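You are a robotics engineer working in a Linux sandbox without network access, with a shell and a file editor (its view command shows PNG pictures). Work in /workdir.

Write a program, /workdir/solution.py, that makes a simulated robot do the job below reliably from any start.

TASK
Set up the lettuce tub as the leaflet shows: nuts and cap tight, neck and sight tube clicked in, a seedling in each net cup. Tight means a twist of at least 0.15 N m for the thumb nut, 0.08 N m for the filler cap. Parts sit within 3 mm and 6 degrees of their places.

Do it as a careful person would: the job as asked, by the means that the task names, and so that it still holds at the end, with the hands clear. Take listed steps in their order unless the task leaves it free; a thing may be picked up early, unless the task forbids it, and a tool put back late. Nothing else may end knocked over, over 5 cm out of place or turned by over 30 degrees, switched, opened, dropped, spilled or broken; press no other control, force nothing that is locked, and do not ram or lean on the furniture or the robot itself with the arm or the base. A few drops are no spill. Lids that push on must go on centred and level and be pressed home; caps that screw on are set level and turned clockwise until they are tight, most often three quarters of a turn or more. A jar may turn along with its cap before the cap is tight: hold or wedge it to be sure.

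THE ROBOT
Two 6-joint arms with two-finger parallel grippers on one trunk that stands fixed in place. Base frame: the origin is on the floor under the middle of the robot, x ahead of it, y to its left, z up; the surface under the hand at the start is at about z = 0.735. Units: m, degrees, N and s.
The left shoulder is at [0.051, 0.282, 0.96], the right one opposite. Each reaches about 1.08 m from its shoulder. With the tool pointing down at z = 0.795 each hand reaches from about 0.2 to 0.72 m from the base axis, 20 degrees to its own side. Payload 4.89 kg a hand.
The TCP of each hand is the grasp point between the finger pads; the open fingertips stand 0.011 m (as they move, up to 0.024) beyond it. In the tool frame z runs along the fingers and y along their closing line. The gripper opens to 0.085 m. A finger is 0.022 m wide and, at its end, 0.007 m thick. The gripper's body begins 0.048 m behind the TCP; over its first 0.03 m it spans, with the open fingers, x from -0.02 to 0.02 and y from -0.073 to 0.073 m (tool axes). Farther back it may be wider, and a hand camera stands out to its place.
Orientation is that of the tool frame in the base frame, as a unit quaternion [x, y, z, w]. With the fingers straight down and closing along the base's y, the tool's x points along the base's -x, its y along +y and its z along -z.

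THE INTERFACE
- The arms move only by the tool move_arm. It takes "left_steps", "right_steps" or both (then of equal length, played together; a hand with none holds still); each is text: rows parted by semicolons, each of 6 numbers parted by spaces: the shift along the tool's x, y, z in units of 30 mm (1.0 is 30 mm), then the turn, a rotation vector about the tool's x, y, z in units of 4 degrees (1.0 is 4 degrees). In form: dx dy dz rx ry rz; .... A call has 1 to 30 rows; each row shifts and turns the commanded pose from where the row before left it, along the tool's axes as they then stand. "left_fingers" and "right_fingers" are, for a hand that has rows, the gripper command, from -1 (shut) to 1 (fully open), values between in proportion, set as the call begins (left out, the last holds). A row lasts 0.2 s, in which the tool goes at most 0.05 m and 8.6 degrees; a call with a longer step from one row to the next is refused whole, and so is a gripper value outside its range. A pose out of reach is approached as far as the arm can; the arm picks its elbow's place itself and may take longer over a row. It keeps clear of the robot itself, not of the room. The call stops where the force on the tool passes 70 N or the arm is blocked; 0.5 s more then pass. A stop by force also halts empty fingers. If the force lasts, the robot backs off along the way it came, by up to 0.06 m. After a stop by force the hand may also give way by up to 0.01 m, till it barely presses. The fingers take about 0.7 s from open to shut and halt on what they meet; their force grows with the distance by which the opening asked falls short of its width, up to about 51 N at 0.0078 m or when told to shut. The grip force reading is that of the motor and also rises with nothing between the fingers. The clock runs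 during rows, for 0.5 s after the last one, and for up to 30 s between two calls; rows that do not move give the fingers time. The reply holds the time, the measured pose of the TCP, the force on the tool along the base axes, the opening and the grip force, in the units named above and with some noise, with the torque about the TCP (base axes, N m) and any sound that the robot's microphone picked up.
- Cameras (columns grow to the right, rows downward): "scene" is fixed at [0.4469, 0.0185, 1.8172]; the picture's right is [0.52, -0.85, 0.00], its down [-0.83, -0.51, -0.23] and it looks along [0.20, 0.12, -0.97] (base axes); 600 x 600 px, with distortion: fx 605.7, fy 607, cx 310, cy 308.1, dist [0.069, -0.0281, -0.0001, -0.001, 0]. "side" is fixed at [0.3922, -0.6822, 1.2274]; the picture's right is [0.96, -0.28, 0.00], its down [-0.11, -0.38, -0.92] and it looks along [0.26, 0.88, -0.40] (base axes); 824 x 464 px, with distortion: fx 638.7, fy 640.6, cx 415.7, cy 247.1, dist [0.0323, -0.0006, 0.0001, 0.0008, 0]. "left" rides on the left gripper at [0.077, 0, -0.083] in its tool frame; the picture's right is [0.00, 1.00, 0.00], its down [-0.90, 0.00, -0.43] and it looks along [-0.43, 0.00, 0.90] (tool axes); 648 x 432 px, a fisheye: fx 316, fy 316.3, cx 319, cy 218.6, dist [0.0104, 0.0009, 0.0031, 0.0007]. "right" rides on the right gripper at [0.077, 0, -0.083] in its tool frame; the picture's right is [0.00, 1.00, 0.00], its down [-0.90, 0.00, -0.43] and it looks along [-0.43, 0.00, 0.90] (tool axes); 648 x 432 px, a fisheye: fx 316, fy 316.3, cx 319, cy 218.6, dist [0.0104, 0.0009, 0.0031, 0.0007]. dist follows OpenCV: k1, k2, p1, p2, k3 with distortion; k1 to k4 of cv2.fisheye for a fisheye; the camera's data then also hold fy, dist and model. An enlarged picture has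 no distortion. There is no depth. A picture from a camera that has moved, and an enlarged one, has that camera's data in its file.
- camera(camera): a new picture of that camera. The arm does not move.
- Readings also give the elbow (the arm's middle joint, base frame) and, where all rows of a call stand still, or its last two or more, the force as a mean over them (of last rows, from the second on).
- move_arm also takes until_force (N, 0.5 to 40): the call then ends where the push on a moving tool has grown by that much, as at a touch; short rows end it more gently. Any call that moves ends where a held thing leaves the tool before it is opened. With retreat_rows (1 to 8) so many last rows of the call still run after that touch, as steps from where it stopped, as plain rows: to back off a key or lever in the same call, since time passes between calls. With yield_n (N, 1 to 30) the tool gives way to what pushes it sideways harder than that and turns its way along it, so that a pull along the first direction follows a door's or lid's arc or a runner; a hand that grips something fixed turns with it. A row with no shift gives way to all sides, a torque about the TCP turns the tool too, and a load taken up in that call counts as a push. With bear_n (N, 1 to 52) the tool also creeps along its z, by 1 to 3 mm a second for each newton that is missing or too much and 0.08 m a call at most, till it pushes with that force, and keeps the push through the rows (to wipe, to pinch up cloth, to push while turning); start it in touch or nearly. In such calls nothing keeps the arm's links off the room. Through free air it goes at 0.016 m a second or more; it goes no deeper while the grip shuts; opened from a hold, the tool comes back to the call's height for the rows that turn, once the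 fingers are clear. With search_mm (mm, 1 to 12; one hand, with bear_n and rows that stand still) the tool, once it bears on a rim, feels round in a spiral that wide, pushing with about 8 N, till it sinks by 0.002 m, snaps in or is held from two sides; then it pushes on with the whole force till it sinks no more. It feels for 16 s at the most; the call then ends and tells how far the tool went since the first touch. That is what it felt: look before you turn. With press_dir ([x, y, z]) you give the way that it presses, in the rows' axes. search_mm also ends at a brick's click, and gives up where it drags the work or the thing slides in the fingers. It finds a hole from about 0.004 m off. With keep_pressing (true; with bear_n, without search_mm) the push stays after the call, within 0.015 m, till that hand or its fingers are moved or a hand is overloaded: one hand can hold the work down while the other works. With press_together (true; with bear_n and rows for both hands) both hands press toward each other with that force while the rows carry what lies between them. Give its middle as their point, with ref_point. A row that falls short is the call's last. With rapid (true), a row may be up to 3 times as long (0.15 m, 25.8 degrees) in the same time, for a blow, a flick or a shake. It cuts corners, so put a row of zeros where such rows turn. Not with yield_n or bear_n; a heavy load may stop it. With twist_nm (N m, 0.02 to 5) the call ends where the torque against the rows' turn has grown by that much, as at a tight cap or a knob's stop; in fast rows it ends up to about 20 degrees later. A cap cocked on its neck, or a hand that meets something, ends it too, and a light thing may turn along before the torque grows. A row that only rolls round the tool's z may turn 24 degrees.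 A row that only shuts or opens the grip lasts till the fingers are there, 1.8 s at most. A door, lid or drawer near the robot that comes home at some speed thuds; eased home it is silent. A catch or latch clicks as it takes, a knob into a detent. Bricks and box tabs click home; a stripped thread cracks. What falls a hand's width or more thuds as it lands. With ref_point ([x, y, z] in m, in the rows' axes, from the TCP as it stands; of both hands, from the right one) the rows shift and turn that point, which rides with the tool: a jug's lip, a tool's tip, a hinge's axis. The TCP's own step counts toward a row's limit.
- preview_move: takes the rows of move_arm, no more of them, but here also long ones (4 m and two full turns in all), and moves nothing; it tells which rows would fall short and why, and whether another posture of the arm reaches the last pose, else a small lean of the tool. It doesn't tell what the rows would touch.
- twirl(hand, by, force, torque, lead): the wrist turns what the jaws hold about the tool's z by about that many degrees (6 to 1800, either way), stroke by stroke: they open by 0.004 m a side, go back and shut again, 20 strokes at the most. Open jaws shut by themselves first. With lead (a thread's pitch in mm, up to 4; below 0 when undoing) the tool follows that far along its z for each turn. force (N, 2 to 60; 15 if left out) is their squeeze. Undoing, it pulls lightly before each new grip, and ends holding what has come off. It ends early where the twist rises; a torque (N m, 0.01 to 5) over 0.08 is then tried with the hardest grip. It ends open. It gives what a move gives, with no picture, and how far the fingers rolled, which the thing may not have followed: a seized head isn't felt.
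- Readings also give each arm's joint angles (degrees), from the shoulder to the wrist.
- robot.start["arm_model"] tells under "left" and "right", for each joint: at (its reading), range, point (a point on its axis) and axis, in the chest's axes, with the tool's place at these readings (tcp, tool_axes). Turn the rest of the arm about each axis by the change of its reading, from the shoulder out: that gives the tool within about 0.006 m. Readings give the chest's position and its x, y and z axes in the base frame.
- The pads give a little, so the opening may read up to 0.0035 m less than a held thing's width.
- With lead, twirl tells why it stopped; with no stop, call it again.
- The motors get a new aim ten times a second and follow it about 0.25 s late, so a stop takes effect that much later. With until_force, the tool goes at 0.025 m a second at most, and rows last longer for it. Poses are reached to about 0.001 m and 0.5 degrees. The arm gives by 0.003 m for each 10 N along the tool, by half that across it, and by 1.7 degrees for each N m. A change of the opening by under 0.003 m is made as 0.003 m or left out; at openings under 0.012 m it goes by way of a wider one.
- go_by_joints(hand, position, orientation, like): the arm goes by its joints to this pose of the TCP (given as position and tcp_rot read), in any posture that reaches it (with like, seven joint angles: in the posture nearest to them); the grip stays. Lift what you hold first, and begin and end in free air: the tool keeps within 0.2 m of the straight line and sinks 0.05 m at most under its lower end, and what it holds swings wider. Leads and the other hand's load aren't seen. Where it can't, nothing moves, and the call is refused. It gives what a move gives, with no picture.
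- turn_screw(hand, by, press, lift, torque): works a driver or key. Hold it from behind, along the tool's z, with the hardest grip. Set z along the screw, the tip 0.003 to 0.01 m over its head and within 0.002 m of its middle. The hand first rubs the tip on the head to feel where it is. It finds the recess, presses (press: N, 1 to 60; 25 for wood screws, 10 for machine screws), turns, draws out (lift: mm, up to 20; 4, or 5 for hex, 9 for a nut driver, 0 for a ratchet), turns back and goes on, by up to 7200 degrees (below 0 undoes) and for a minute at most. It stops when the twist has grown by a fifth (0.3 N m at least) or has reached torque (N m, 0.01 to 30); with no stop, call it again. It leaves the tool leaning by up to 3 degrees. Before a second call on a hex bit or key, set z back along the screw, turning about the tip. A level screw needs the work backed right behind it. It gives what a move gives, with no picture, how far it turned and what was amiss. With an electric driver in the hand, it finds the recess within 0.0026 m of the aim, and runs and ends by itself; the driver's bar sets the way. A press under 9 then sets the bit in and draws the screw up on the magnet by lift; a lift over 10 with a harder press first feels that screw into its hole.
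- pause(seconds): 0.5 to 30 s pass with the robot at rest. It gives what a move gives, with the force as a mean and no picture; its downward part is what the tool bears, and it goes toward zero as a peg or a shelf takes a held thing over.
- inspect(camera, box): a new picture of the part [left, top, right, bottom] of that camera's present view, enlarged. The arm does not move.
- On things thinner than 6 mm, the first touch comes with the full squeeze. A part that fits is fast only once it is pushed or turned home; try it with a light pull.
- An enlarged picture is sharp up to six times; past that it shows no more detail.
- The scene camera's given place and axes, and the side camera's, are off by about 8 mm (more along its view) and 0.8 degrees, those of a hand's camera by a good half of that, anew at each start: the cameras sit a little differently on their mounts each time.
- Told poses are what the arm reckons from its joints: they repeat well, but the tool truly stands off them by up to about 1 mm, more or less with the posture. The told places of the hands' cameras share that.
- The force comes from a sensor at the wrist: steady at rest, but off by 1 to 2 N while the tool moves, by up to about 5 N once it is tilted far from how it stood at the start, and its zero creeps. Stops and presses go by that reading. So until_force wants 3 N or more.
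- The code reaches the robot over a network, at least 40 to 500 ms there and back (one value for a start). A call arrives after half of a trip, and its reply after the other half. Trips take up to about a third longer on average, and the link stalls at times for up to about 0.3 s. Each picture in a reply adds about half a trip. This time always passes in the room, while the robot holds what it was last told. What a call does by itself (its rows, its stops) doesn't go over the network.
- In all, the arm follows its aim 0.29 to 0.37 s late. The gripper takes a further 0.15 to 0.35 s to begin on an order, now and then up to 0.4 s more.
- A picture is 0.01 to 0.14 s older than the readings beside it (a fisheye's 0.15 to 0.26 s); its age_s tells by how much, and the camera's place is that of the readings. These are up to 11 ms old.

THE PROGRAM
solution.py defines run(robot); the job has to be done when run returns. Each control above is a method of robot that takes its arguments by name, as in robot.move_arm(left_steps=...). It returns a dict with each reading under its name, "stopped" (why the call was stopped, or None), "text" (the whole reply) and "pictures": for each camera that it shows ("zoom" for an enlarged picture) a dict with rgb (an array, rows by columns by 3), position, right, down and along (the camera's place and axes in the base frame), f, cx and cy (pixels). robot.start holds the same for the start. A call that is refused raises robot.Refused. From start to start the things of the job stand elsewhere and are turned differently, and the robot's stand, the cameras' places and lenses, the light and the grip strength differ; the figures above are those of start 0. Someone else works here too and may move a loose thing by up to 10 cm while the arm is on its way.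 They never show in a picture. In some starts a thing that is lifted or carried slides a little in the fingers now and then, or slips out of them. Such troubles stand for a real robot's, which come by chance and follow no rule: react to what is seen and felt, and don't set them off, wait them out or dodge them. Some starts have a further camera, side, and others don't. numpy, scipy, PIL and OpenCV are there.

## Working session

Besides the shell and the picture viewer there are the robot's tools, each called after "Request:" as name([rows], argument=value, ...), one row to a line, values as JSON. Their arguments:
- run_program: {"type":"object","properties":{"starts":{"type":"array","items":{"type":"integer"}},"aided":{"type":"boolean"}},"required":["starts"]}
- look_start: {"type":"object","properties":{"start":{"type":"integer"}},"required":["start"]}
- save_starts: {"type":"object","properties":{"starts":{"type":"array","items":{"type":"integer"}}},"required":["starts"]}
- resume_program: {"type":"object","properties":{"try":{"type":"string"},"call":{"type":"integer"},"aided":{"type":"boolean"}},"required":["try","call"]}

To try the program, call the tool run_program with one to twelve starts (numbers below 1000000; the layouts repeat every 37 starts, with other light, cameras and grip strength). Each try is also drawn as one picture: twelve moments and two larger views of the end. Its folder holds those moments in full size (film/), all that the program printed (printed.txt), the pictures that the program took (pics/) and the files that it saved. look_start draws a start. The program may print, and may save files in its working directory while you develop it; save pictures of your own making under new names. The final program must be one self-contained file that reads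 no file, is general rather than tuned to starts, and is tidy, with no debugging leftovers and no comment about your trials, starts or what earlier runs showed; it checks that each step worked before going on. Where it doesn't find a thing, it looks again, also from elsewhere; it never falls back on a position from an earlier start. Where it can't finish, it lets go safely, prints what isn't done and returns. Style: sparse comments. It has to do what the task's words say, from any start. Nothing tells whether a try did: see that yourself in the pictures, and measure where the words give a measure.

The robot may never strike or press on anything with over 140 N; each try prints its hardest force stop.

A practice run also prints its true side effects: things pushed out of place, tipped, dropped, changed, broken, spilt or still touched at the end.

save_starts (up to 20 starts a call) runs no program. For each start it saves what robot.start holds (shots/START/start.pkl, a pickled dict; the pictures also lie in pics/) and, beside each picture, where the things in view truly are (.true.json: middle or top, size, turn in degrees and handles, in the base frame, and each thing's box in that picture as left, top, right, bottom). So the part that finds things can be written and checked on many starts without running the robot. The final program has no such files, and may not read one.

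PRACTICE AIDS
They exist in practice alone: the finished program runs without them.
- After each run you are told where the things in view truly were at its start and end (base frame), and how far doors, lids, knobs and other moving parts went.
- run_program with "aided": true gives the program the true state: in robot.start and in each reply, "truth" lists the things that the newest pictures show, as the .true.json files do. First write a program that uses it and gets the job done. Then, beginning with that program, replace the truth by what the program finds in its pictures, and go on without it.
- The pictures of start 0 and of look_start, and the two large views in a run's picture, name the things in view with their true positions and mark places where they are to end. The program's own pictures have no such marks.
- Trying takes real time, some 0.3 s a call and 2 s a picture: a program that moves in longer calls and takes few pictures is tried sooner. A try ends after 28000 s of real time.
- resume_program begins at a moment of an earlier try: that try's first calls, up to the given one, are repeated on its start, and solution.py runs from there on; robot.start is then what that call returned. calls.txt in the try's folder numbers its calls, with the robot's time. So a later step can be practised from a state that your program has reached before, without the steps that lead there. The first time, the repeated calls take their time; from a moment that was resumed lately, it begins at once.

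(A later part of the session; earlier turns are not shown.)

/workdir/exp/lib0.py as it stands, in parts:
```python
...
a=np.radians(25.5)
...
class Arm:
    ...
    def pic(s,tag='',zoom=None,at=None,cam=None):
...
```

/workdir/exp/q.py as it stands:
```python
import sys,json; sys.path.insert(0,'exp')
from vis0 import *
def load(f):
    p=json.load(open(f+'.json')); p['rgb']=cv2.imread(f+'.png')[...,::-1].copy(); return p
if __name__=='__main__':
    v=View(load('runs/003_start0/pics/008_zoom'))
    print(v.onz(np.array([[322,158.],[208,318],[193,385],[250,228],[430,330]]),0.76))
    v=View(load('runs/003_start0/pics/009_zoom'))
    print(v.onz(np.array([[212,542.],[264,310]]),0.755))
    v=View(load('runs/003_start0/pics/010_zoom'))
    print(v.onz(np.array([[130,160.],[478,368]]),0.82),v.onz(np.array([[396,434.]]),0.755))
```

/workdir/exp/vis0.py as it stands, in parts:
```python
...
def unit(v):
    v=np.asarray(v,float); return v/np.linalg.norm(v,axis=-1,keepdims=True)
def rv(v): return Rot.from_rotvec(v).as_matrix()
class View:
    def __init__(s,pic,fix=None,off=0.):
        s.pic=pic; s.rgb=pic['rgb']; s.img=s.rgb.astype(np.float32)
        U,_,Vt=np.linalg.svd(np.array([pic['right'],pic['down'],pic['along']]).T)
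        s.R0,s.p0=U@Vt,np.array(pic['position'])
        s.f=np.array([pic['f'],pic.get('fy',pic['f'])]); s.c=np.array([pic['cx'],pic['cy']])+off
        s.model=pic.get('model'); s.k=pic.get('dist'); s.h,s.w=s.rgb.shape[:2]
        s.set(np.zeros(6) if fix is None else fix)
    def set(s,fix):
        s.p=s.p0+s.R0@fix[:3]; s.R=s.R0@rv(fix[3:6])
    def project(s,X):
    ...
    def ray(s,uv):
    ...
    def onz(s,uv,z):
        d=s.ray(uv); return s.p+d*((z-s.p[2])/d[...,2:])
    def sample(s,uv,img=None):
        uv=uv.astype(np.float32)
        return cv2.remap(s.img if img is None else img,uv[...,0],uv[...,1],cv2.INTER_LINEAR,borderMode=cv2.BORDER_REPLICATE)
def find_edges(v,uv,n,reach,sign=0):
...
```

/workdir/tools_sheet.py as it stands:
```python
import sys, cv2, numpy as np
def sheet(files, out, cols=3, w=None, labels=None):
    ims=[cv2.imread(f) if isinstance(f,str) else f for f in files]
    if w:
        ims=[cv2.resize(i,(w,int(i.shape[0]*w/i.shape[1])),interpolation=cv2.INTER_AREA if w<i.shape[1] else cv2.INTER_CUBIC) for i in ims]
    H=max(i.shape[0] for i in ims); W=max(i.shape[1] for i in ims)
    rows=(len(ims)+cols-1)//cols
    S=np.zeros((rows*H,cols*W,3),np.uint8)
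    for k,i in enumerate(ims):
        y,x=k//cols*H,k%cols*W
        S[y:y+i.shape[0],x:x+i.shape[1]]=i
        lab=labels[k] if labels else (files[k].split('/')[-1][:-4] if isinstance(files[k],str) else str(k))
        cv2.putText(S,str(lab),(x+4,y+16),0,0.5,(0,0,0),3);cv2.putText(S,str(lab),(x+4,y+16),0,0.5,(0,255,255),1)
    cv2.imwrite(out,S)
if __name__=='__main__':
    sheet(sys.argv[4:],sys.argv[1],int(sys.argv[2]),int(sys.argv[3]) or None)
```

View /workdir/tmp/a.png

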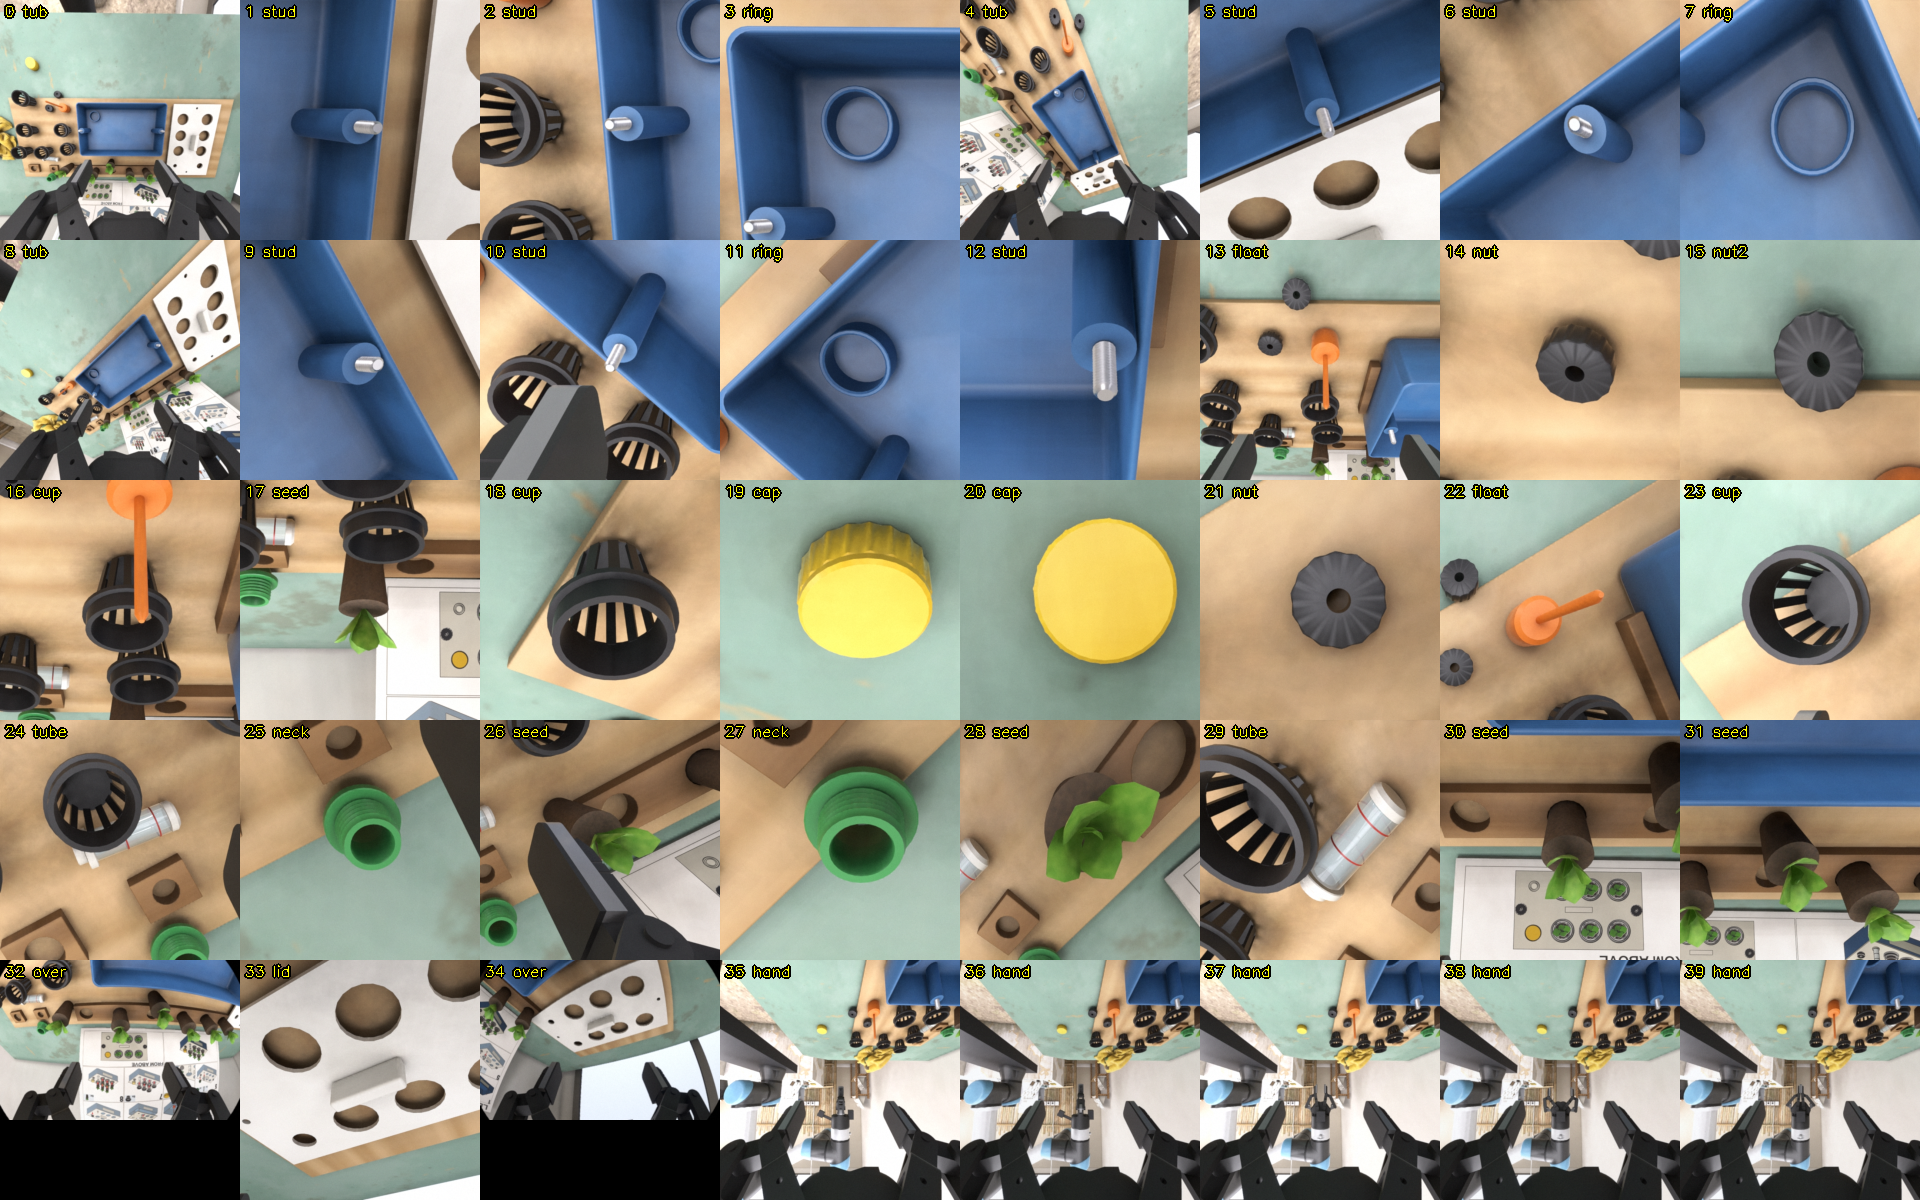

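```bash
cd /workdir; cat > exp/sor0.py <<'EOF'
import sys; sys.path.insert(0,'exp')
from vis0 import *
def frame(a):
    u=unit(np.cross(a,[0,1,0] if abs(a[1])<0.9 else [1,0,0])); return np.array([u,np.cross(a,u),a]).T
def solid_mask(P):
    m=np.zeros((1100,320),np.uint8); cv2.fillPoly(m,[np.round(P*1e4+[0,20]).astype(np.int32)],1); m[:,0]=m[:,2];m[:,1]=m[:,2]
    return cv2.erode(m,np.ones((3,3),np.uint8))
def param_edges(P,c,a,eye,n=48,skip=()):
    """rows: i, t, angle ; point = lerp(P[i],P[i+1],t)"""
    F=frame(a); e=(eye-c)@F; rows=[]
    for i in range(len(P)):
        if P[i,0]>0 and i not in skip: rows+=[(i,0,t,0) for t in np.linspace(0,2*np.pi,n,endpoint=False)]
    for i in range(len(P)-1):
        dr,dh=P[i+1]-P[i]
        if dh>0.0012:
            k=(P[i,0]+dr/dh*(e[2]-P[i,1]))/np.hypot(e[0],e[1])
            if abs(k)<1:
                m=max(2,int(dh/0.0015))
                for sg in(-1,1): rows+=[(i,(j+.5)/m,np.arctan2(e[1],e[0])+sg*np.arccos(k),1) for j in range(m)]
    rows=np.array(rows)
    X,T=local(P,rows)
    d=unit(e-X); S=X[:,None]+d[:,None]*np.geomspace(0.0004,0.08,60)[None,:,None]
    m=solid_mask(P)
    r=np.clip(np.hypot(S[...,0],S[...,1])*1e4+.5,0,319).astype(int); h=np.clip(S[...,2]*1e4+20.5,0,1099).astype(int)
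    return rows[~m[h,r].any(1)]
def local(P,rows):
    i=rows[:,0].astype(int); j=np.minimum(i+1,len(P)-1); t=rows[:,1:2]; q=P[i]*(1-t)+P[j]*t; co,si=np.cos(rows[:,2]),np.sin(rows[:,2])
    X=np.stack([q[:,0]*co,q[:,0]*si,q[:,1]],1); d=P[j]-P[i]
    T=np.where(rows[:,3:4]>0,np.stack([d[:,0]*co,d[:,0]*si,d[:,1]],1),np.stack([-si,co,0*co],1))
    return X,unit(T)
def fitshape(prof,par,c,a,views,freepar=True,reaches=(12,8,5,3,2,2),tilt=True,fixz=False,skip=(),smin=4,shift=False):
    names=list(par); x=np.r_[c,0,0,[par[k] for k in names],np.zeros(2*len(views))]; x0=x.copy(); F0=frame(np.array(a,float))
    def un(x):
        F=F0@rv([x[3],x[4],0]); return np.array(prof(**dict(zip(names,x[5:5+len(names)]))),float)/1000,x[:3],F
    for it,reach in enumerate(reaches):
        P,c,F=un(x); obs=[]
        for k,v in enumerate(views):
            Fa=frame(F[:,2]); ang=np.arctan2(Fa[:,0]@F[:,1],Fa[:,0]@F[:,0])
            rows=param_edges(P,c,F[:,2],v.p,skip=skip); rows[:,2]+=ang
            X,T=local(P,rows); sh=x[5+len(names)+2*k:][:2]
            uv=v.project(c+X@F.T)+sh; t=unit(v.project(c+(X+1e-4*T)@F.T)+sh-uv); n=t[:,::-1]*[1,-1]
            e,s=find_edges(v,uv,n,reach); ok=s>smin; obs.append((rows[ok],e[ok],n[ok],np.sqrt(np.minimum(s[ok],20)/20)))
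        def res(x):
            P,c,F=un(x); k0=5+len(names)
            r=[((v.project(c+local(P,rows)[0]@F.T)+x[k0+2*k:][:2]-e)*n).sum(1)*w for k,(v,(rows,e,n,w)) in enumerate(zip(views,obs))]
            return np.concatenate(r+[(x-x0)[5:k0]*(0.3 if freepar and it>=2 else 300),x[3:5]*(0.1 if tilt else 1e5),[(x[2]-x0[2])*(1e5 if fixz else 1)],x[k0:]*(0.3 if shift else 100)])
        def rob(x):
            r=res(x); m=sum(len(o[0]) for o in obs); s=reach/4
            r[:m]=np.sign(r[:m])*s*np.sqrt(np.log1p((r[:m]/s)**2)); return r
        r=least_squares(rob,x,x_scale='jac',max_nfev=30); x=r.x
    P,c,F=un(x)
    return dict(zip(names,np.round(x[5:5+len(names)],2).tolist())),c,F[:,2],P,x[5+len(names):].reshape(-1,2)
def overlay(v,P,c,a,sh=(0,0),size=480,skip=()):
    F=frame(a); rows=param_edges(P,c,a,v.p,skip=skip); uv=v.project(c+local(P,rows)[0]@F.T)+sh
    lo,hi=uv.min(0),uv.max(0); m=(lo+hi)/2; r=(hi-lo).max()*0.62; k=size/(2*r)
    M=np.array([[k,0,size/2-k*m[0]],[0,k,size/2-k*m[1]]]); im=cv2.warpAffine(v.rgb[...,::-1].copy(),M,(size,size),flags=cv2.INTER_CUBIC)
    for p in uv: cv2.circle(im,tuple(np.round((M@[*p,1])*16).astype(int)),14,(255,0,255),-1,cv2.LINE_AA,4)
    return im
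EOF
cat > exp/cal2.py <<'EOF'
import sys; sys.path.insert(0,'exp')
from vis0 import *
L=pickle.load(open('runs/005_start0/log.pkl','rb'))
L2=pickle.load(open('runs/006_start0/log.pkl','rb'))
V=[View(l['pic']) for l in L if l['tag']=='lid']+[View(L2[33]['pic'])]
th=np.linspace(0,2*np.pi,48,endpoint=False)
def pts(x):
    s,c0,pit,row,nx,ny,tx,ty,r1,r2,r3,r4=x[12:24]/1000
    h=np.array([[s,0,r1],[-s,0,r1],[nx,ny,r2],[tx,ty,r3]]+[[c0+k*pit,g*row,r4] for k in(-1,0,1) for g in(-1,1)])
    C=np.stack([h[:,0:1]+h[:,2:3]*np.cos(th),h[:,1:2]+h[:,2:3]*np.sin(th),np.zeros((len(h),len(th)))],-1).reshape(-1,3)
    N=np.tile(np.stack([np.cos(th),np.sin(th),0*th],-1),(len(h),1))
    t=np.linspace(-.95,.95,30); a,b=x[24:26]/1000
    for g in(-1,1):
        C=np.r_[C,np.c_[t*0+g*a,t*b,0*t],np.c_[t*a,t*0+g*b,0*t]]; N=np.r_[N,np.tile([-g,0,0],(30,1)),np.tile([0,-g,0],(30,1))]
    R=rv([0,0,x[11]]); return C@R.T+[x[9],x[10],x[6]],N@R.T
def setv(x):
    for v in V:
        v.set(x[:6]); v.c=np.array([v.pic['cx'],v.pic['cy']])+(x[7] if v.model else x[8])
x=np.r_[np.load('tmp/fix0_left.npy'),0.76,-.5,-.5,0.7055,0.5096,-0.005,128,-26,62,46,100,52,100,-52,3.4,12,7.4,21,142,87]
for reach in (6,4,3,2,2):
    setv(x); C,N=pts(x); obs=[]
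    for v in V:
        uv=v.project(C); T=v.project(C+1e-4*np.cross(N,[0,0,1]))-uv; n=unit(T[:,::-1]*[1,-1]); n*=np.sign(((v.project(C+1e-4*N)-uv)*n).sum(1))[:,None]
        e,s=find_edges(v,uv,n,reach,1)
        near=((v.p-C)*N).sum(1)>0
        obs.append((e,n,(s>6)&near))
    def res(x):
        setv(x); C,N=pts(x)
        return np.concatenate([((v.project(C[ok])-e[ok])*n[ok]).sum(1) for v,(e,n,ok) in zip(V,obs)]+[x[7:9]*.1])
    r=least_squares(res,x,loss='cauchy',f_scale=reach/6,x_scale='jac'); x=r.x
    print(reach,np.median(np.abs(r.fun)),x[:3]*1000,np.degrees(x[3:6]),x[6:12])
print(x[12:])
np.save('tmp/fix0_left.npy',x[:6])
EOF
python3 exp/cal2.py; cat runs/003_start0/pics/00[34]_zoom.json
```

```text
6 0.16479860271418445 [-4.9723  0.1149  3.5991] [-0.1461  0.162  -0.3042] [ 0.76   -0.7847 -0.5666  0.7056  0.5095 -0.0008]
4 0.15897325592990283 [-4.9637  0.1693  3.6529] [-0.1371  0.1592 -0.3002] [ 0.7601 -0.7912 -0.5731  0.7056  0.5095 -0.0009]
3 0.15655639865937312 [-4.971   0.1885  3.698 ] [-0.1345  0.1605 -0.2918] [ 0.7601 -0.7931 -0.5737  0.7056  0.5095 -0.001 ]
2 0.15273437123660621 [-4.9866  0.1861  3.7797] [-0.1338  0.161  -0.2667] [ 0.7601 -0.8072 -0.5898  0.7056  0.5095 -0.0014]
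2 0.15201049425514357 [-4.9853  0.1847  3.7781] [-0.1343  0.161  -0.2664] [ 0.7601 -0.8058 -0.5879  0.7056  0.5095 -0.0014]
[128.2645 -26.1409  62.1402  46.1361 100.186   52.1479 100.0773 -52.0513   3.4262  12.0213   7.3594  20.8895 142.5102  87.4148]
{"position": [0.4469, 0.0185, 1.8172], "right": [0.5245, -0.8514, 0.0], "down": [-0.8287, -0.5105, -0.2295], "along": [0.1954, 0.1204, -0.9733], "f": 1305.7, "cx": 150.5, "cy": 660.7, "age_s": 0.081}{"position": [0.4469, 0.0185, 1.8172], "right": [0.5245, -0.8514, 0.0], "down": [-0.8287, -0.5105, -0.2295], "along": [0.1954, 0.1204, -0.9733], "f": 2442.6, "cx": 239.6, "cy": 1236.0, "age_s": 0.095}
```

```bash
cd /workdir; cat > exp/off.py <<'EOF'
import sys; sys.path.insert(0,'exp')
from vis0 import *
from q import load
L2=pickle.load(open('runs/006_start0/log.pkl','rb'))
L=pickle.load(open('runs/005_start0/log.pkl','rb'))
def cmp(A,B):
    A['position']=B['position']
    for k in('right','down','along'): A[k]=B[k]
    a,b=View(A),View(B)
    uv=np.stack(np.meshgrid(np.arange(100,b.w-100),np.arange(100,b.h-100)),-1).astype(float)
    w=cv2.GaussianBlur(a.sample(a.project(b.p+b.ray(uv))).mean(2),(0,0),2); t=cv2.GaussianBlur(b.img[100:-100,100:-100].mean(2),(0,0),2*max(1,b.f[0]/a.f[0]/2))
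    cc,M=cv2.findTransformECC(t.astype(np.float32),w.astype(np.float32),np.eye(2,3,dtype=np.float32),cv2.MOTION_TRANSLATION,(3,100,1e-6))
    print(a.model,a.f[0],b.f[0],round(cc,3),'shift in low px',M[:,2]*a.f[0]/b.f[0])
for i,j in((0,1),(0,2),(0,3),(4,5),(4,7),(13,14),(13,16)): cmp(dict(L2[i]['pic']),L2[j]['pic'])
for i in(1,3,5): cmp(dict(L[i]['pic']),L[i+1]['pic'])
cmp(dict(L2[32]['pic']),L2[31]['pic'])
for j in (4,7,8): cmp(load('runs/003_start0/pics/002_scene'),load(f'runs/003_start0/pics/00{j}_zoom'))
EOF
python3 exp/off.py
cat > exp/m1.py <<'EOF'
import sys; sys.path.insert(0,'exp'); sys.path.insert(0,'.')
from sor0 import *
from q import load
from tools_sheet import sheet
L=pickle.load(open('runs/006_start0/log.pkl','rb')); fix=np.load('tmp/fix0_left.npy')
V=[View(l['pic'],fix) for l in L]
ims=[]
def do(name,prof,par,c,a,ids,**k):
    vs=[V[i] for i in ids]
    par,c,a,P,sh=fitshape(prof,par,np.array(c),a,vs,shift=True,**k); print(name,par,c,a,sh.ravel().round(1))
    for v,s in list(zip(vs,sh))[:3]: ims.append(overlay(v,P,c,a,s,400))
do('cup',lambda r0,r1,h1,r2,h2,r3,h3,r4:[(0,0),(r0,0),(r1,h1),(r2,h1),(r2,h2),(r3,h2),(r3,h3),(r4,h3),(r4,h2),(r1-1.5,h1),(r0-1.5,2),(0,2)],dict(r0=15,r1=20.5,h1=33,r2=25,h2=36,r3=23,h3=46,r4=20.5),[0.555,-0.108,0.744],[0,0,1],[18,23],tilt=False,fixz=True,skip=(8,9,10))
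do('nut',lambda r0,r1,h1,r2,h2,r3:[(r3,0),(r0,0),(r1,h1),(r2,h2),(r3,h2),(r3,0)],dict(r0=12.6,r1=12.6,h1=12,r2=11,h2=14,r3=3.2),[0.58,-0.04,0.744],[0,0,1],[14,21],tilt=False,fixz=True,reaches=(20,12,8,5,4,4))
do('cap',lambda r0,h1,r2,h2:[(0,0),(r0,0),(r0,h1),(r2,h2),(0,h2)],dict(r0=17,h1=14,r2=16,h2=15),[0.43,-0.089,0.735],[0,0,1],[19,20],tilt=False,fixz=True,reaches=(40,20,12,8,5,4,3))
do('float',lambda r0,h1,r2,h2,r3,h3:[(0,0),(r0,0),(r0,h1),(r2,h2),(r3,h2),(r3,h3),(1,h3+2.5),(0,h3+2.5)],dict(r0=15,h1=26,r2=11,h2=30,r3=2.5,h3=94),[0.58,0.02,0.744],[0,0,1],[13,22,16],tilt=False,fixz=True)
do('seed',lambda r0,r1,h1:[(0,0),(r0,0),(r1,h1),(0,h1)],dict(r0=12,r1=16,h1=52),[0.791,0.19,0.744],[0,0,1],[31,0],tilt=False,fixz=True)
sheet(ims,'tmp/a.png',4)
EOF
python3 exp/m1.py
```

```text
None 223.8 1472.5 0.991 shift in low px [-0.372  -0.5342]
None 223.8 1459.1 0.993 shift in low px [-0.3062 -0.298 ]
None 223.8 1576.5 0.993 shift in low px [-0.0829 -0.1859]
None 223.8 1741.2 0.996 shift in low px [-0.3243 -0.5813]
None 223.8 1609.7 0.981 shift in low px [-0.3191  0.1046]
None 526.3 1651.9 0.995 shift in low px [-0.0575 -0.1474]
None 526.3 1223.0 0.997 shift in low px [-0.1645  0.3662]
fisheye 316.0 405.6 0.993 shift in low px [-0.5544  0.2244]
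fisheye 316.0 405.6 0.993 shift in low px [-0.231  -0.9997]
fisheye 316.0 405.6 0.996 shift in low px [-0.4297 -0.6093]
fisheye 316.0 728.9 0.985 shift in low px [-0.4784 -0.7431]
radial 605.7 2442.6 0.99 shift in low px [-0.3053 -0.3256]
radial 605.7 2436.0 0.988 shift in low px [-0.3199 -0.2743]
radial 605.7 2606.9 0.986 shift in low px [-0.2589 -0.3146]
cup {'r0': 14.59, 'r1': 21.32, 'h1': 34.4, 'r2': 25.96, 'h2': 36.91, 'r3': 23.46, 'h3': 46.39, 'r4': 20.39} [ 0.5555 -0.1085  0.744 ] [ 0. -0.  1.] [-1.7 -0.6 -1.2  1. ]
nut {'r0': 13.22, 'r1': 13.14, 'h1': 13.08, 'r2': 12.98, 'h2': 13.68, 'r3': 3.36} [ 0.5811 -0.041   0.744 ] [ 0. -0.  1.] [-3.7  0.   0.5 -4.7]
cap {'r0': 17.61, 'h1': 14.23, 'r2': 16.58, 'h2': 15.27} [ 0.4305 -0.0887  0.735 ] [ 0. -0.  1.] [ 0.4 -2.3 -0.2 -0.1]
float {'r0': 15.08, 'h1': 26.27, 'r2': 12.11, 'h2': 29.43, 'r3': 2.51, 'h3': 94.5} [0.5809 0.0194 0.744 ] [-0. -0.  1.] [-1.1 -0.4  0.8 -2.  -2.  -1. ]
seed {'r0': 12.22, 'r1': 17.37, 'h1': 50.75} [0.7929 0.1899 0.744 ] [-0. -0.  1.] [ 0.7  1.1 -1.1  0.4]
```

View /workdir/tmp/a.png

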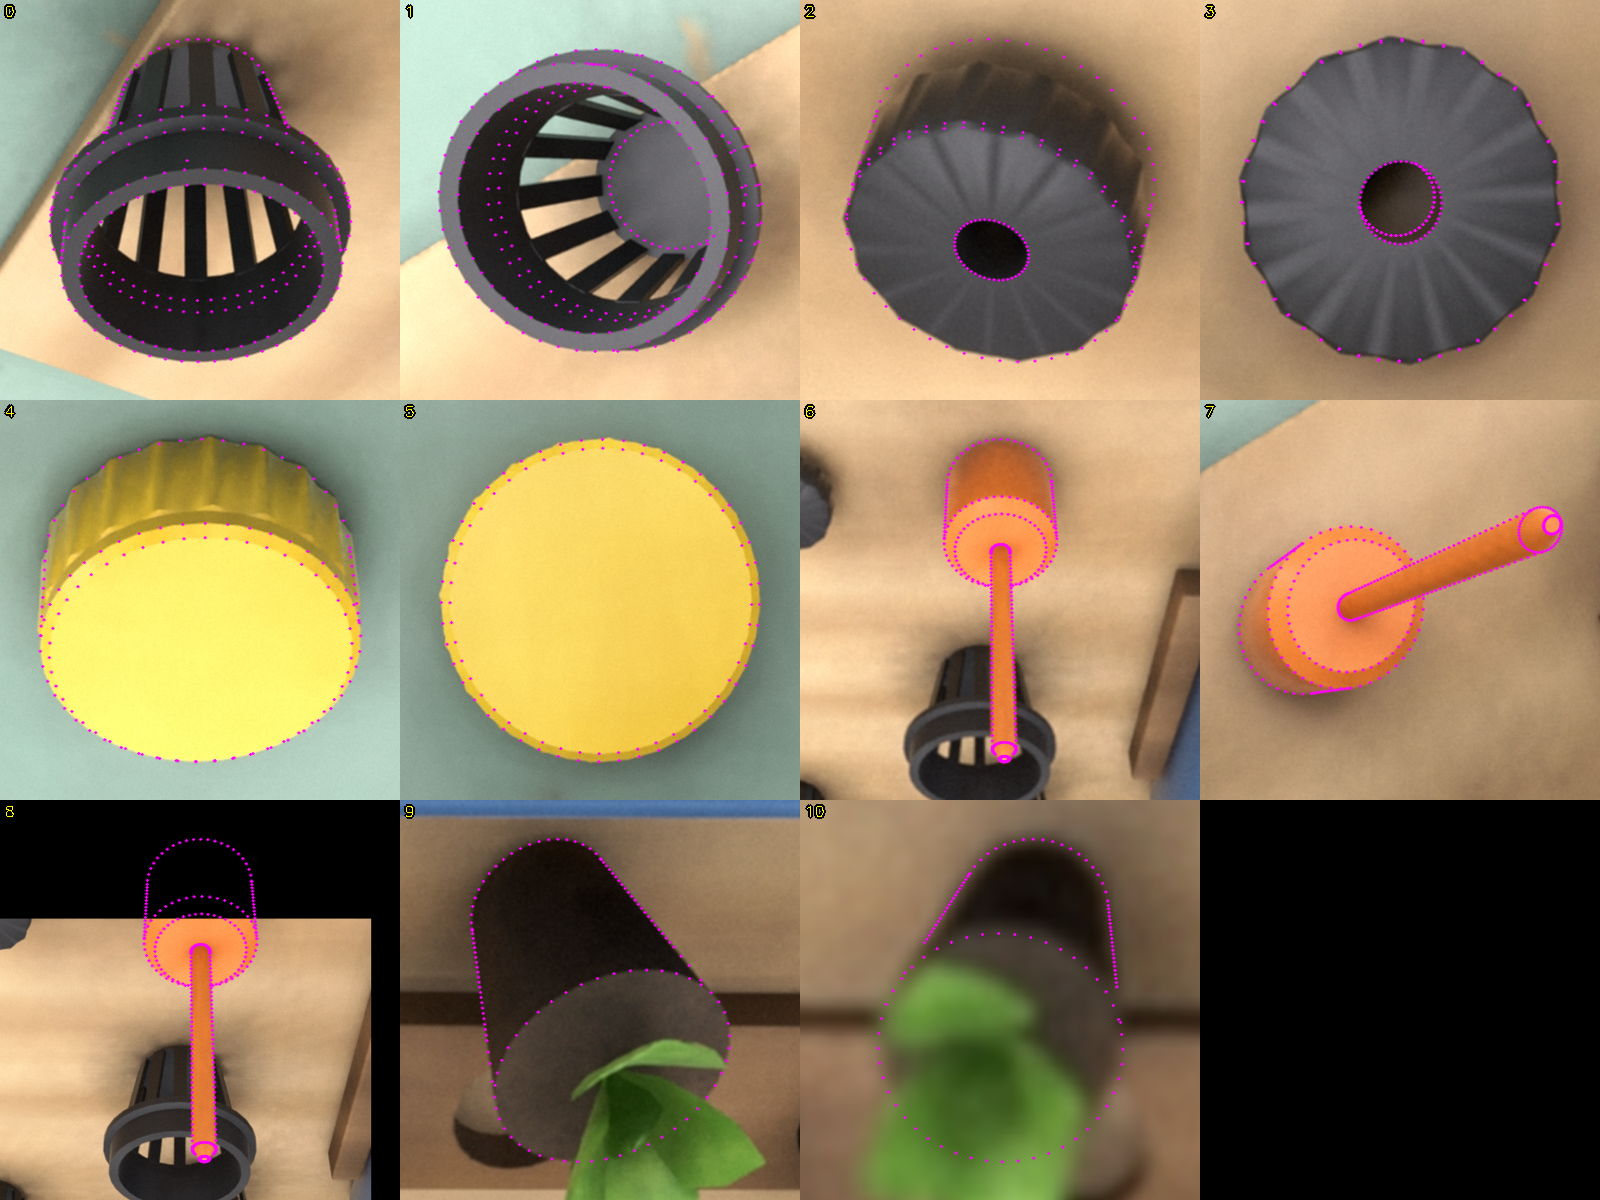

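```bash
cd /workdir; sed -i 's/def __init__(s,pic,fix=None,off=0.)/def __init__(s,pic,fix=None,off=-0.5)/' exp/vis0.py; sed -i 's/+\[x\[7:9\]\*.1\]/+[(x[7:9]+.5)*1000]/' exp/cal2.py; python3 exp/cal2.py | tail -2
cat > exp/m2.py <<'EOF'
import sys; sys.path.insert(0,'exp'); sys.path.insert(0,'.')
from sor0 import *
from q import load
from tools_sheet import sheet
L=pickle.load(open('runs/006_start0/log.pkl','rb')); fix=np.load('tmp/fix0_left.npy')
V=[View(l['pic'],fix) for l in L]
ims=[]
def tri(ids,uvs):
    A=np.zeros((3,3)); b=np.zeros(3)
    for i,uv in zip(ids,uvs):
        d=V[i].ray(np.array(uv)*648/240.); M=np.eye(3)-np.outer(d,d); A+=M; b+=M@V[i].p
    return np.linalg.solve(A,b)
def do(name,prof,par,c,a,vs,**k):
    vs=[V[i] if isinstance(i,int) else i for i in vs]
    par,c,a,P,sh=fitshape(prof,par,np.array(c),a,vs,shift=True,**k); print(name,par,c,a,sh.ravel().round(1))
    for v,s in list(zip(vs,sh))[:3]: ims.append(overlay(v,P,c,a,s,400))
top=tri([25,27],[(132,123),(142,128)]); print(top)
do('neck',lambda r0,h0,r1,h1,r2,h2,r3:[(r3,0),(r0,0),(r0,h0),(r1,h0),(r1,h1),(r2,h1),(r2,h2),(r3,h2),(r3,0)],dict(r0=12,h0=8,r1=18,h1=11,r2=13.5,h2=25,r3=10),top-[0,0,0.025],[0,0,1],[25,27],tilt=False,fixz=True)
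t=tri([24,29],[(174,92),(193,72)]); print(t)
a=unit(V[29].onz(np.array([193,72])*2.7,0.753)-V[29].onz(np.array([118,174])*2.7,0.753)); print(a)
do('tube',lambda r0,h0,r1,h1,r2,h2,r3,h3,r4:[(0,0),(r0,0),(r0,h0),(r1,h0),(r1,h1),(r2,h1),(r2,h2),(r3,h2),(r3,h3),(r4,h3+1),(0,h3+1)],dict(r0=7.3,h0=8,r1=11.5,h1=11,r2=8.8,h2=58,r3=9.2,h3=64,r4=8),V[29].onz(np.array([193,72])*2.7,0.753)-a*0.065,a,[24,29])
stud=lambda r0,r1,h1,r2,h2:[(0,0),(r0,0),(r0,40),(r1,40),(r1,40+h1),(r2,40+h2),(0,40+h2)]
p=tri([1,5,9],[(122,126),(122,111),(118,123)]); print(p)
do('studL',stud,dict(r0=8,r1=3,h1=14,r2=2,h2=16),p-[0,0,0.04],[0,0,1],[1,5,12,9],tilt=False,skip=(1,))
p=tri([2,6],[(145,123),(105,126)]); print(p)
do('studR',stud,dict(r0=8,r1=3,h1=14,r2=2,h2=16),p-[0,0,0.04],[0,0,1],[2,6,10],tilt=False,skip=(1,))
p=tri([3,7,11],[(138,122),(131,126),(135,120)]); print(p)
do('ring',lambda r0,r1,h:[(r1,0),(r0,0),(r0,h),(r1,h),(r1,0)],dict(r0=18,r1=16.5,h=10),p-[0,0,0.01],[0,0,1],[3,7,11],tilt=False)
sheet(ims,'tmp/a.png',5)
EOF
python3 exp/m2.py
```

```text
2 0.18459153520107827 [-5.0018  0.2949  3.5704] [-0.1378  0.1888 -0.3203] [ 0.7602 -0.5003 -0.4999  0.7056  0.5095 -0.0005]
[128.3739 -26.1538  62.1768  46.1524 100.2427  52.1878 100.1589 -52.0624   3.4625  12.0248   7.3817  20.9036 142.5797  87.4597]
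[ 0.8648 -0.0715  0.7693]
neck {'r0': 11.87, 'h0': 10.33, 'r1': 18.1, 'h1': 10.37, 'r2': 12.66, 'h2': 25.06, 'r3': 9.85} [ 0.8649 -0.0716  0.7443] [ 0. -0.  1.] [ 2.1  5.1 -1.3  2.8]
[ 0.7838 -0.0325  0.7518]
[0.0729 0.9973 0.    ]
tube {'r0': 7.71, 'h0': 9.86, 'r1': 11.63, 'h1': 10.78, 'r2': 9.14, 'h2': 58.3, 'r3': 9.09, 'h3': 63.42, 'r4': 6.98} [ 0.7755 -0.0968  0.7547] [ 0.143   0.9891 -0.0363] [ 2.2  1.9 -0.8 -3.2]
[0.6602 0.3582 0.8153]
studL {'r0': 8.58, 'r1': 3.03, 'h1': 15.53, 'r2': 2.04, 'h2': 17.13} [0.6606 0.3575 0.7761] [ 0. -0.  1.] [ 2.4  0.4  0.8  0.2  0.  -2.9  3.  -1.8]
[0.666  0.0989 0.8245]
studR {'r0': 7.59, 'r1': 3.02, 'h1': 13.9, 'r2': 2.18, 'h2': 16.32} [0.6664 0.0996 0.7849] [ 0. -0.  1.] [ 0.6 -3.9 -4.2  1.9 -1.  -1.6]
[0.6073 0.1276 0.7563]
ring {'r0': 18.12, 'r1': 17.19, 'h': 14.31} [0.6075 0.1277 0.7434] [0. 0. 1.] [ 0.8 -2.8 -0.1 -0.5  2.5  0.3]
```

View /workdir/tmp/a.png

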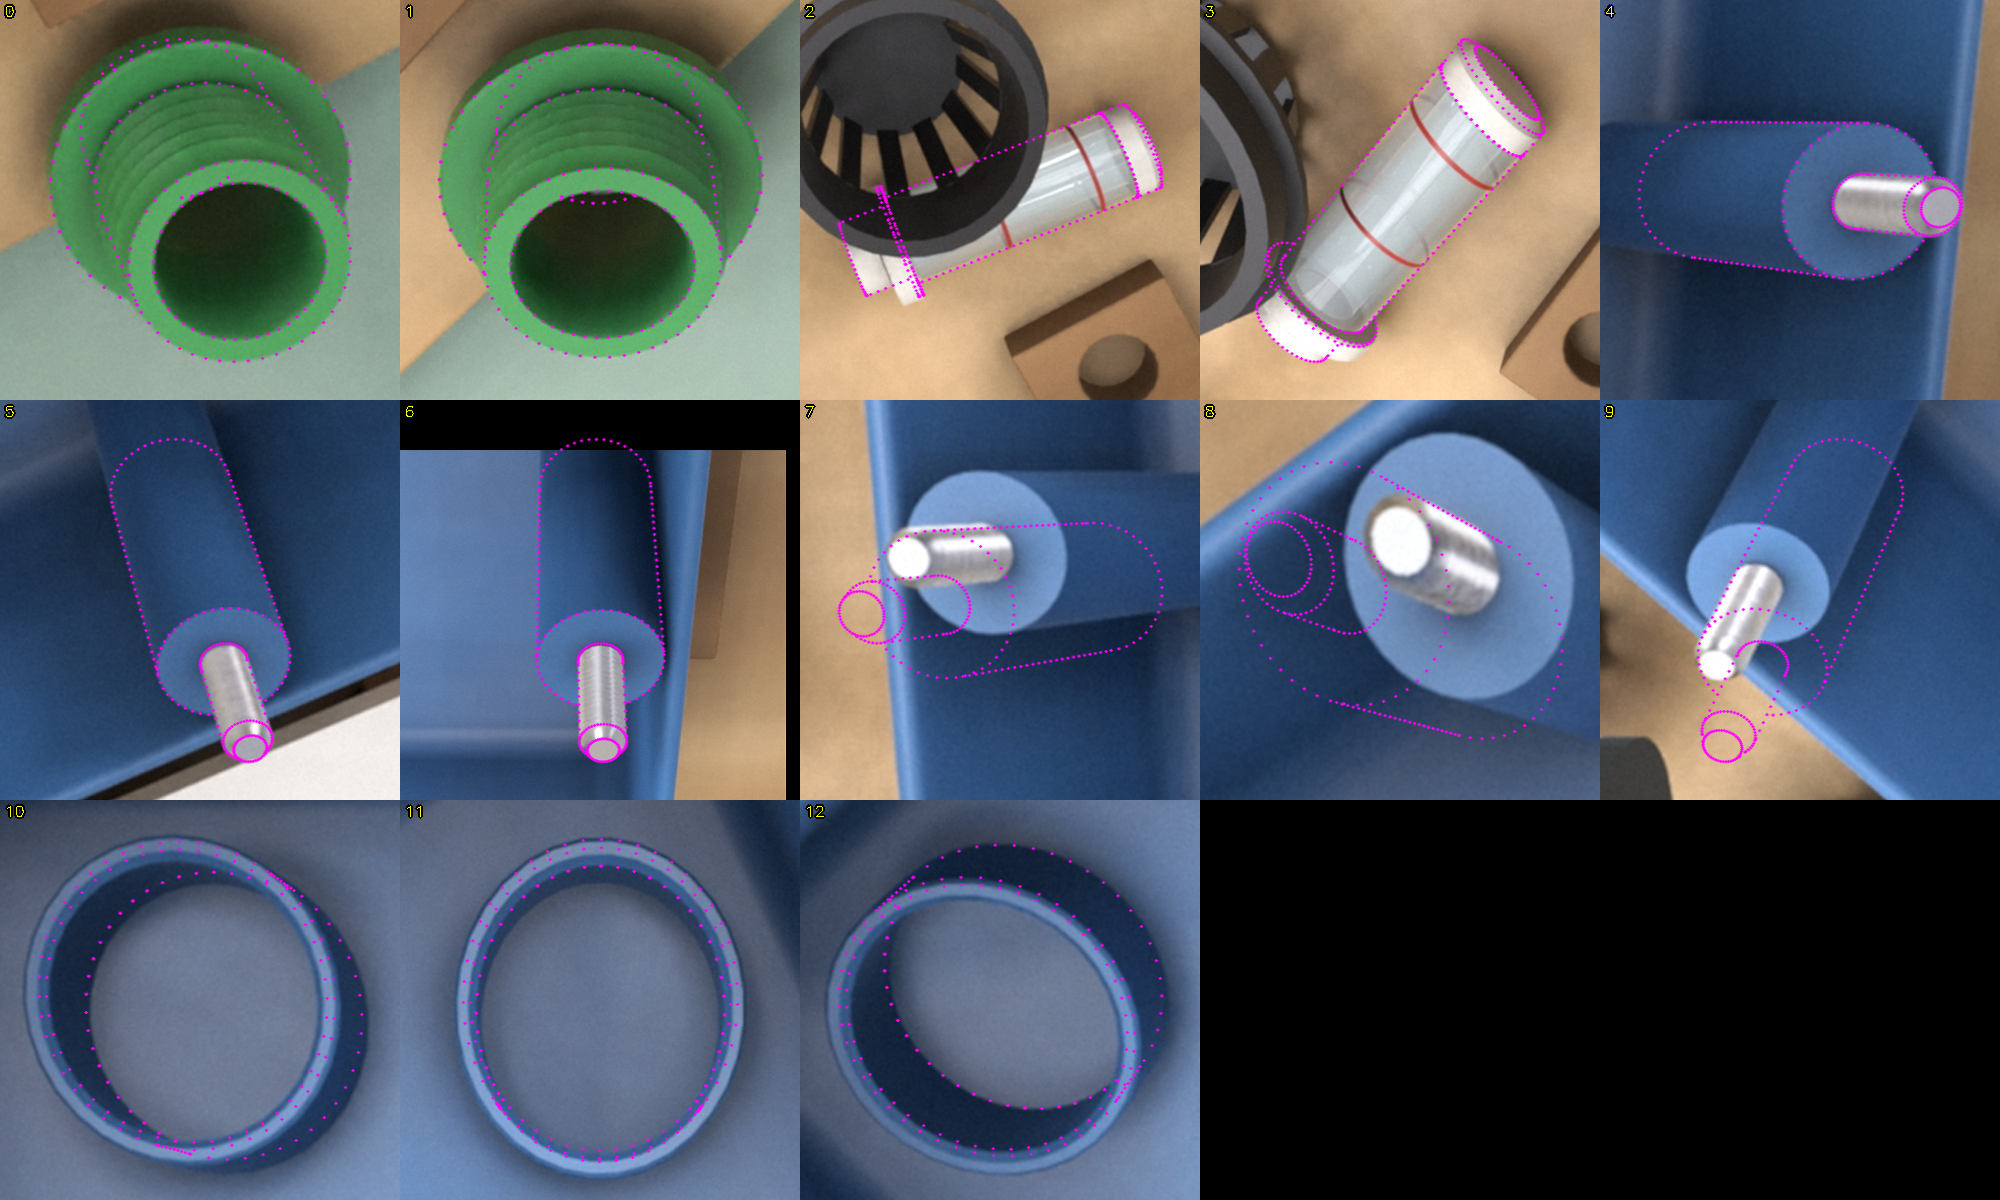

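```bash
cd /workdir; cat > exp/m3.py <<'EOF'
import sys; sys.path.insert(0,'exp'); sys.path.insert(0,'.')
from sor0 import *
from q import load
L=pickle.load(open('runs/006_start0/log.pkl','rb')); fix=np.load('tmp/fix0_left.npy')
V=[View(l['pic'],fix) for l in L]
def grid(v,O,A,B,ra,rb,res,step):
    a=np.arange(ra[0],ra[1],res*np.sign(ra[1]-ra[0])); b=np.arange(rb[0],rb[1],res*np.sign(rb[1]-rb[0]))
    X=np.array(O)+a[None,:,None]*np.array(A)+b[:,None,None]*np.array(B)
    im=v.sample(v.project(X)).astype(np.uint8)[...,::-1].copy(); ov=im.copy()
    for t in np.arange(np.ceil(min(ra)/step),max(ra)/step)*step:
        i=int(round(abs(t-ra[0])/res)); cv2.line(ov,(i,0),(i,im.shape[0]),(0,255,255),1); cv2.putText(im,'%d'%round(t*1000),(i+1,12),0,0.38,(0,0,255),1);cv2.putText(ov,'%d'%round(t*1000),(i+1,12),0,0.38,(0,0,255),1)
    for t in np.arange(np.ceil(min(rb)/step),max(rb)/step)*step:
        i=int(round(abs(t-rb[0])/res)); cv2.line(ov,(0,i),(im.shape[1],i),(0,255,255),1); cv2.putText(im,'%d'%round(t*1000),(1,i-2),0,0.38,(0,0,255),1);cv2.putText(ov,'%d'%round(t*1000),(1,i-2),0,0.38,(0,0,255),1)
    return cv2.addWeighted(im,0.7,ov,0.3,0)
if __name__=='__main__':
    ims=[]
    for i,A in((36,[1,0,0]),(37,[0,1,0]),(38,[0,1,0])):
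        p,R,w=L[i]['other']; ims.append(grid(V[i],p,R@A,R[:,2],(-0.12,0.14),(-0.36,0.04),0.0005,0.02))
    cv2.imwrite('tmp/a.png',np.hstack(ims))
    # scene camera by points
    s=View(load('runs/003_start0/pics/002_scene'))
    zs=[View(load(f'runs/003_start0/pics/0{j:02d}_zoom')) for j in(9,10,8,11,3)]
    obs=[(0,(264,310),(0.58,-0.04,0.759)),(1,(130,158),(0.66,0.358,0.833)),(1,(478,365),(0.66,0.102,0.833)),(1,(396,433),(0.608,0.13,0.758)),(2,(328,156),(0.864,-0.071,0.769)),(0,(212,542),(0.43,-0.089,0.75)),(1,(84,22),(0.741,0.464,0.76)),(1,(34,93),(0.679,0.464,0.76))]
    def res(x):
        for z in zs: z.set(x)
        return np.concatenate([zs[k].project(np.array(X))-uv for k,uv,X in obs]+[x[:3]*100])
    r=least_squares(res,np.zeros(6)); print(r.x,r.fun.round(1)); s.set(r.x); np.save('tmp/fix0_scene.npy',r.x)
    cv2.imwrite('tmp/b.png',grid(s,[0.66,0.23,0.744],[0,1,0],[1,0,0],(0.7,-0.75),(0.55,-0.5),0.001,0.05))
    T=np.array([0.66,0.23,0])
    print('holders',zs[2].onz(np.array([[250,228.],[430,330],[228,180],[303,222],[270,280],[195,238],[402,269],[495,322],[455,395],[360,340]]),0.753)-T)
    print('tub rim',zs[1].onz(np.array([[193,55.],[560,265],[425,494],[49,263]]),0.816)-T)
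    print('cleats',zs[1].onz(np.array([[138,340.],[128,355],[334,478],[545,342],[466,474],[454,467]]),0.756)-T)
    print('leaflet foot',zs[4].onz(np.array([[10,287.],[411,522]]),0.735)-T)
    sd=View(load('start0/pics/000_side'))
    def tri(a,ua,b,ub):
        A=np.zeros((3,3)); B=np.zeros(3)
        for v,u in((a,ua),(b,ub)):
            d=v.ray(np.array(u,float)); M=np.eye(3)-np.outer(d,d); A+=M; B+=M@v.p
        return np.linalg.solve(A,B)
    print('leaflet top',tri(zs[4],(588,225),sd,(724,148))-T, 'foot',tri(zs[4],(411,522),sd,(596,331))-T)
EOF
python3 exp/m3.py
```

```text
[ 0.0056 -0.0096 -0.0014 -0.0061 -0.0076  0.0015] [-0.5  0.8 -0.5 -1.   0.2  0.   0.1  1.3 -1.1 -0.8  0.9  0.6  1.3 -0.8  0.3  0.4  0.6 -1.  -0.1]
holders [[ 0.1651 -0.2898  0.753 ]
 [ 0.1657 -0.3749  0.753 ]
 [ 0.1787 -0.2719  0.753 ]
 [ 0.1791 -0.3076  0.753 ]
 [ 0.1497 -0.3078  0.753 ]
 [ 0.1492 -0.2722  0.753 ]
 [ 0.1828 -0.3527  0.753 ]
 [ 0.1829 -0.3964  0.753 ]
 [ 0.1466 -0.3965  0.753 ]
 [ 0.1466 -0.352   0.753 ]]
tub rim [[ 0.083   0.1375  0.816 ]
 [ 0.0855 -0.1371  0.816 ]
 [-0.0824 -0.1405  0.816 ]
 [-0.0817  0.138   0.816 ]]
cleats [[-0.0873  0.0787  0.756 ]
 [-0.0992  0.0787  0.756 ]
 [-0.0972 -0.0806  0.756 ]
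 [ 0.0521 -0.151   0.756 ]
 [-0.0502 -0.1521  0.756 ]
 [-0.0503 -0.1431  0.756 ]]
leaflet foot [[ 0.236   0.219   0.735 ]
 [ 0.2297 -0.2029  0.735 ]]
leaflet top [ 0.3788 -0.2044  1.0007] foot [ 0.2239 -0.2013  0.7377]
```

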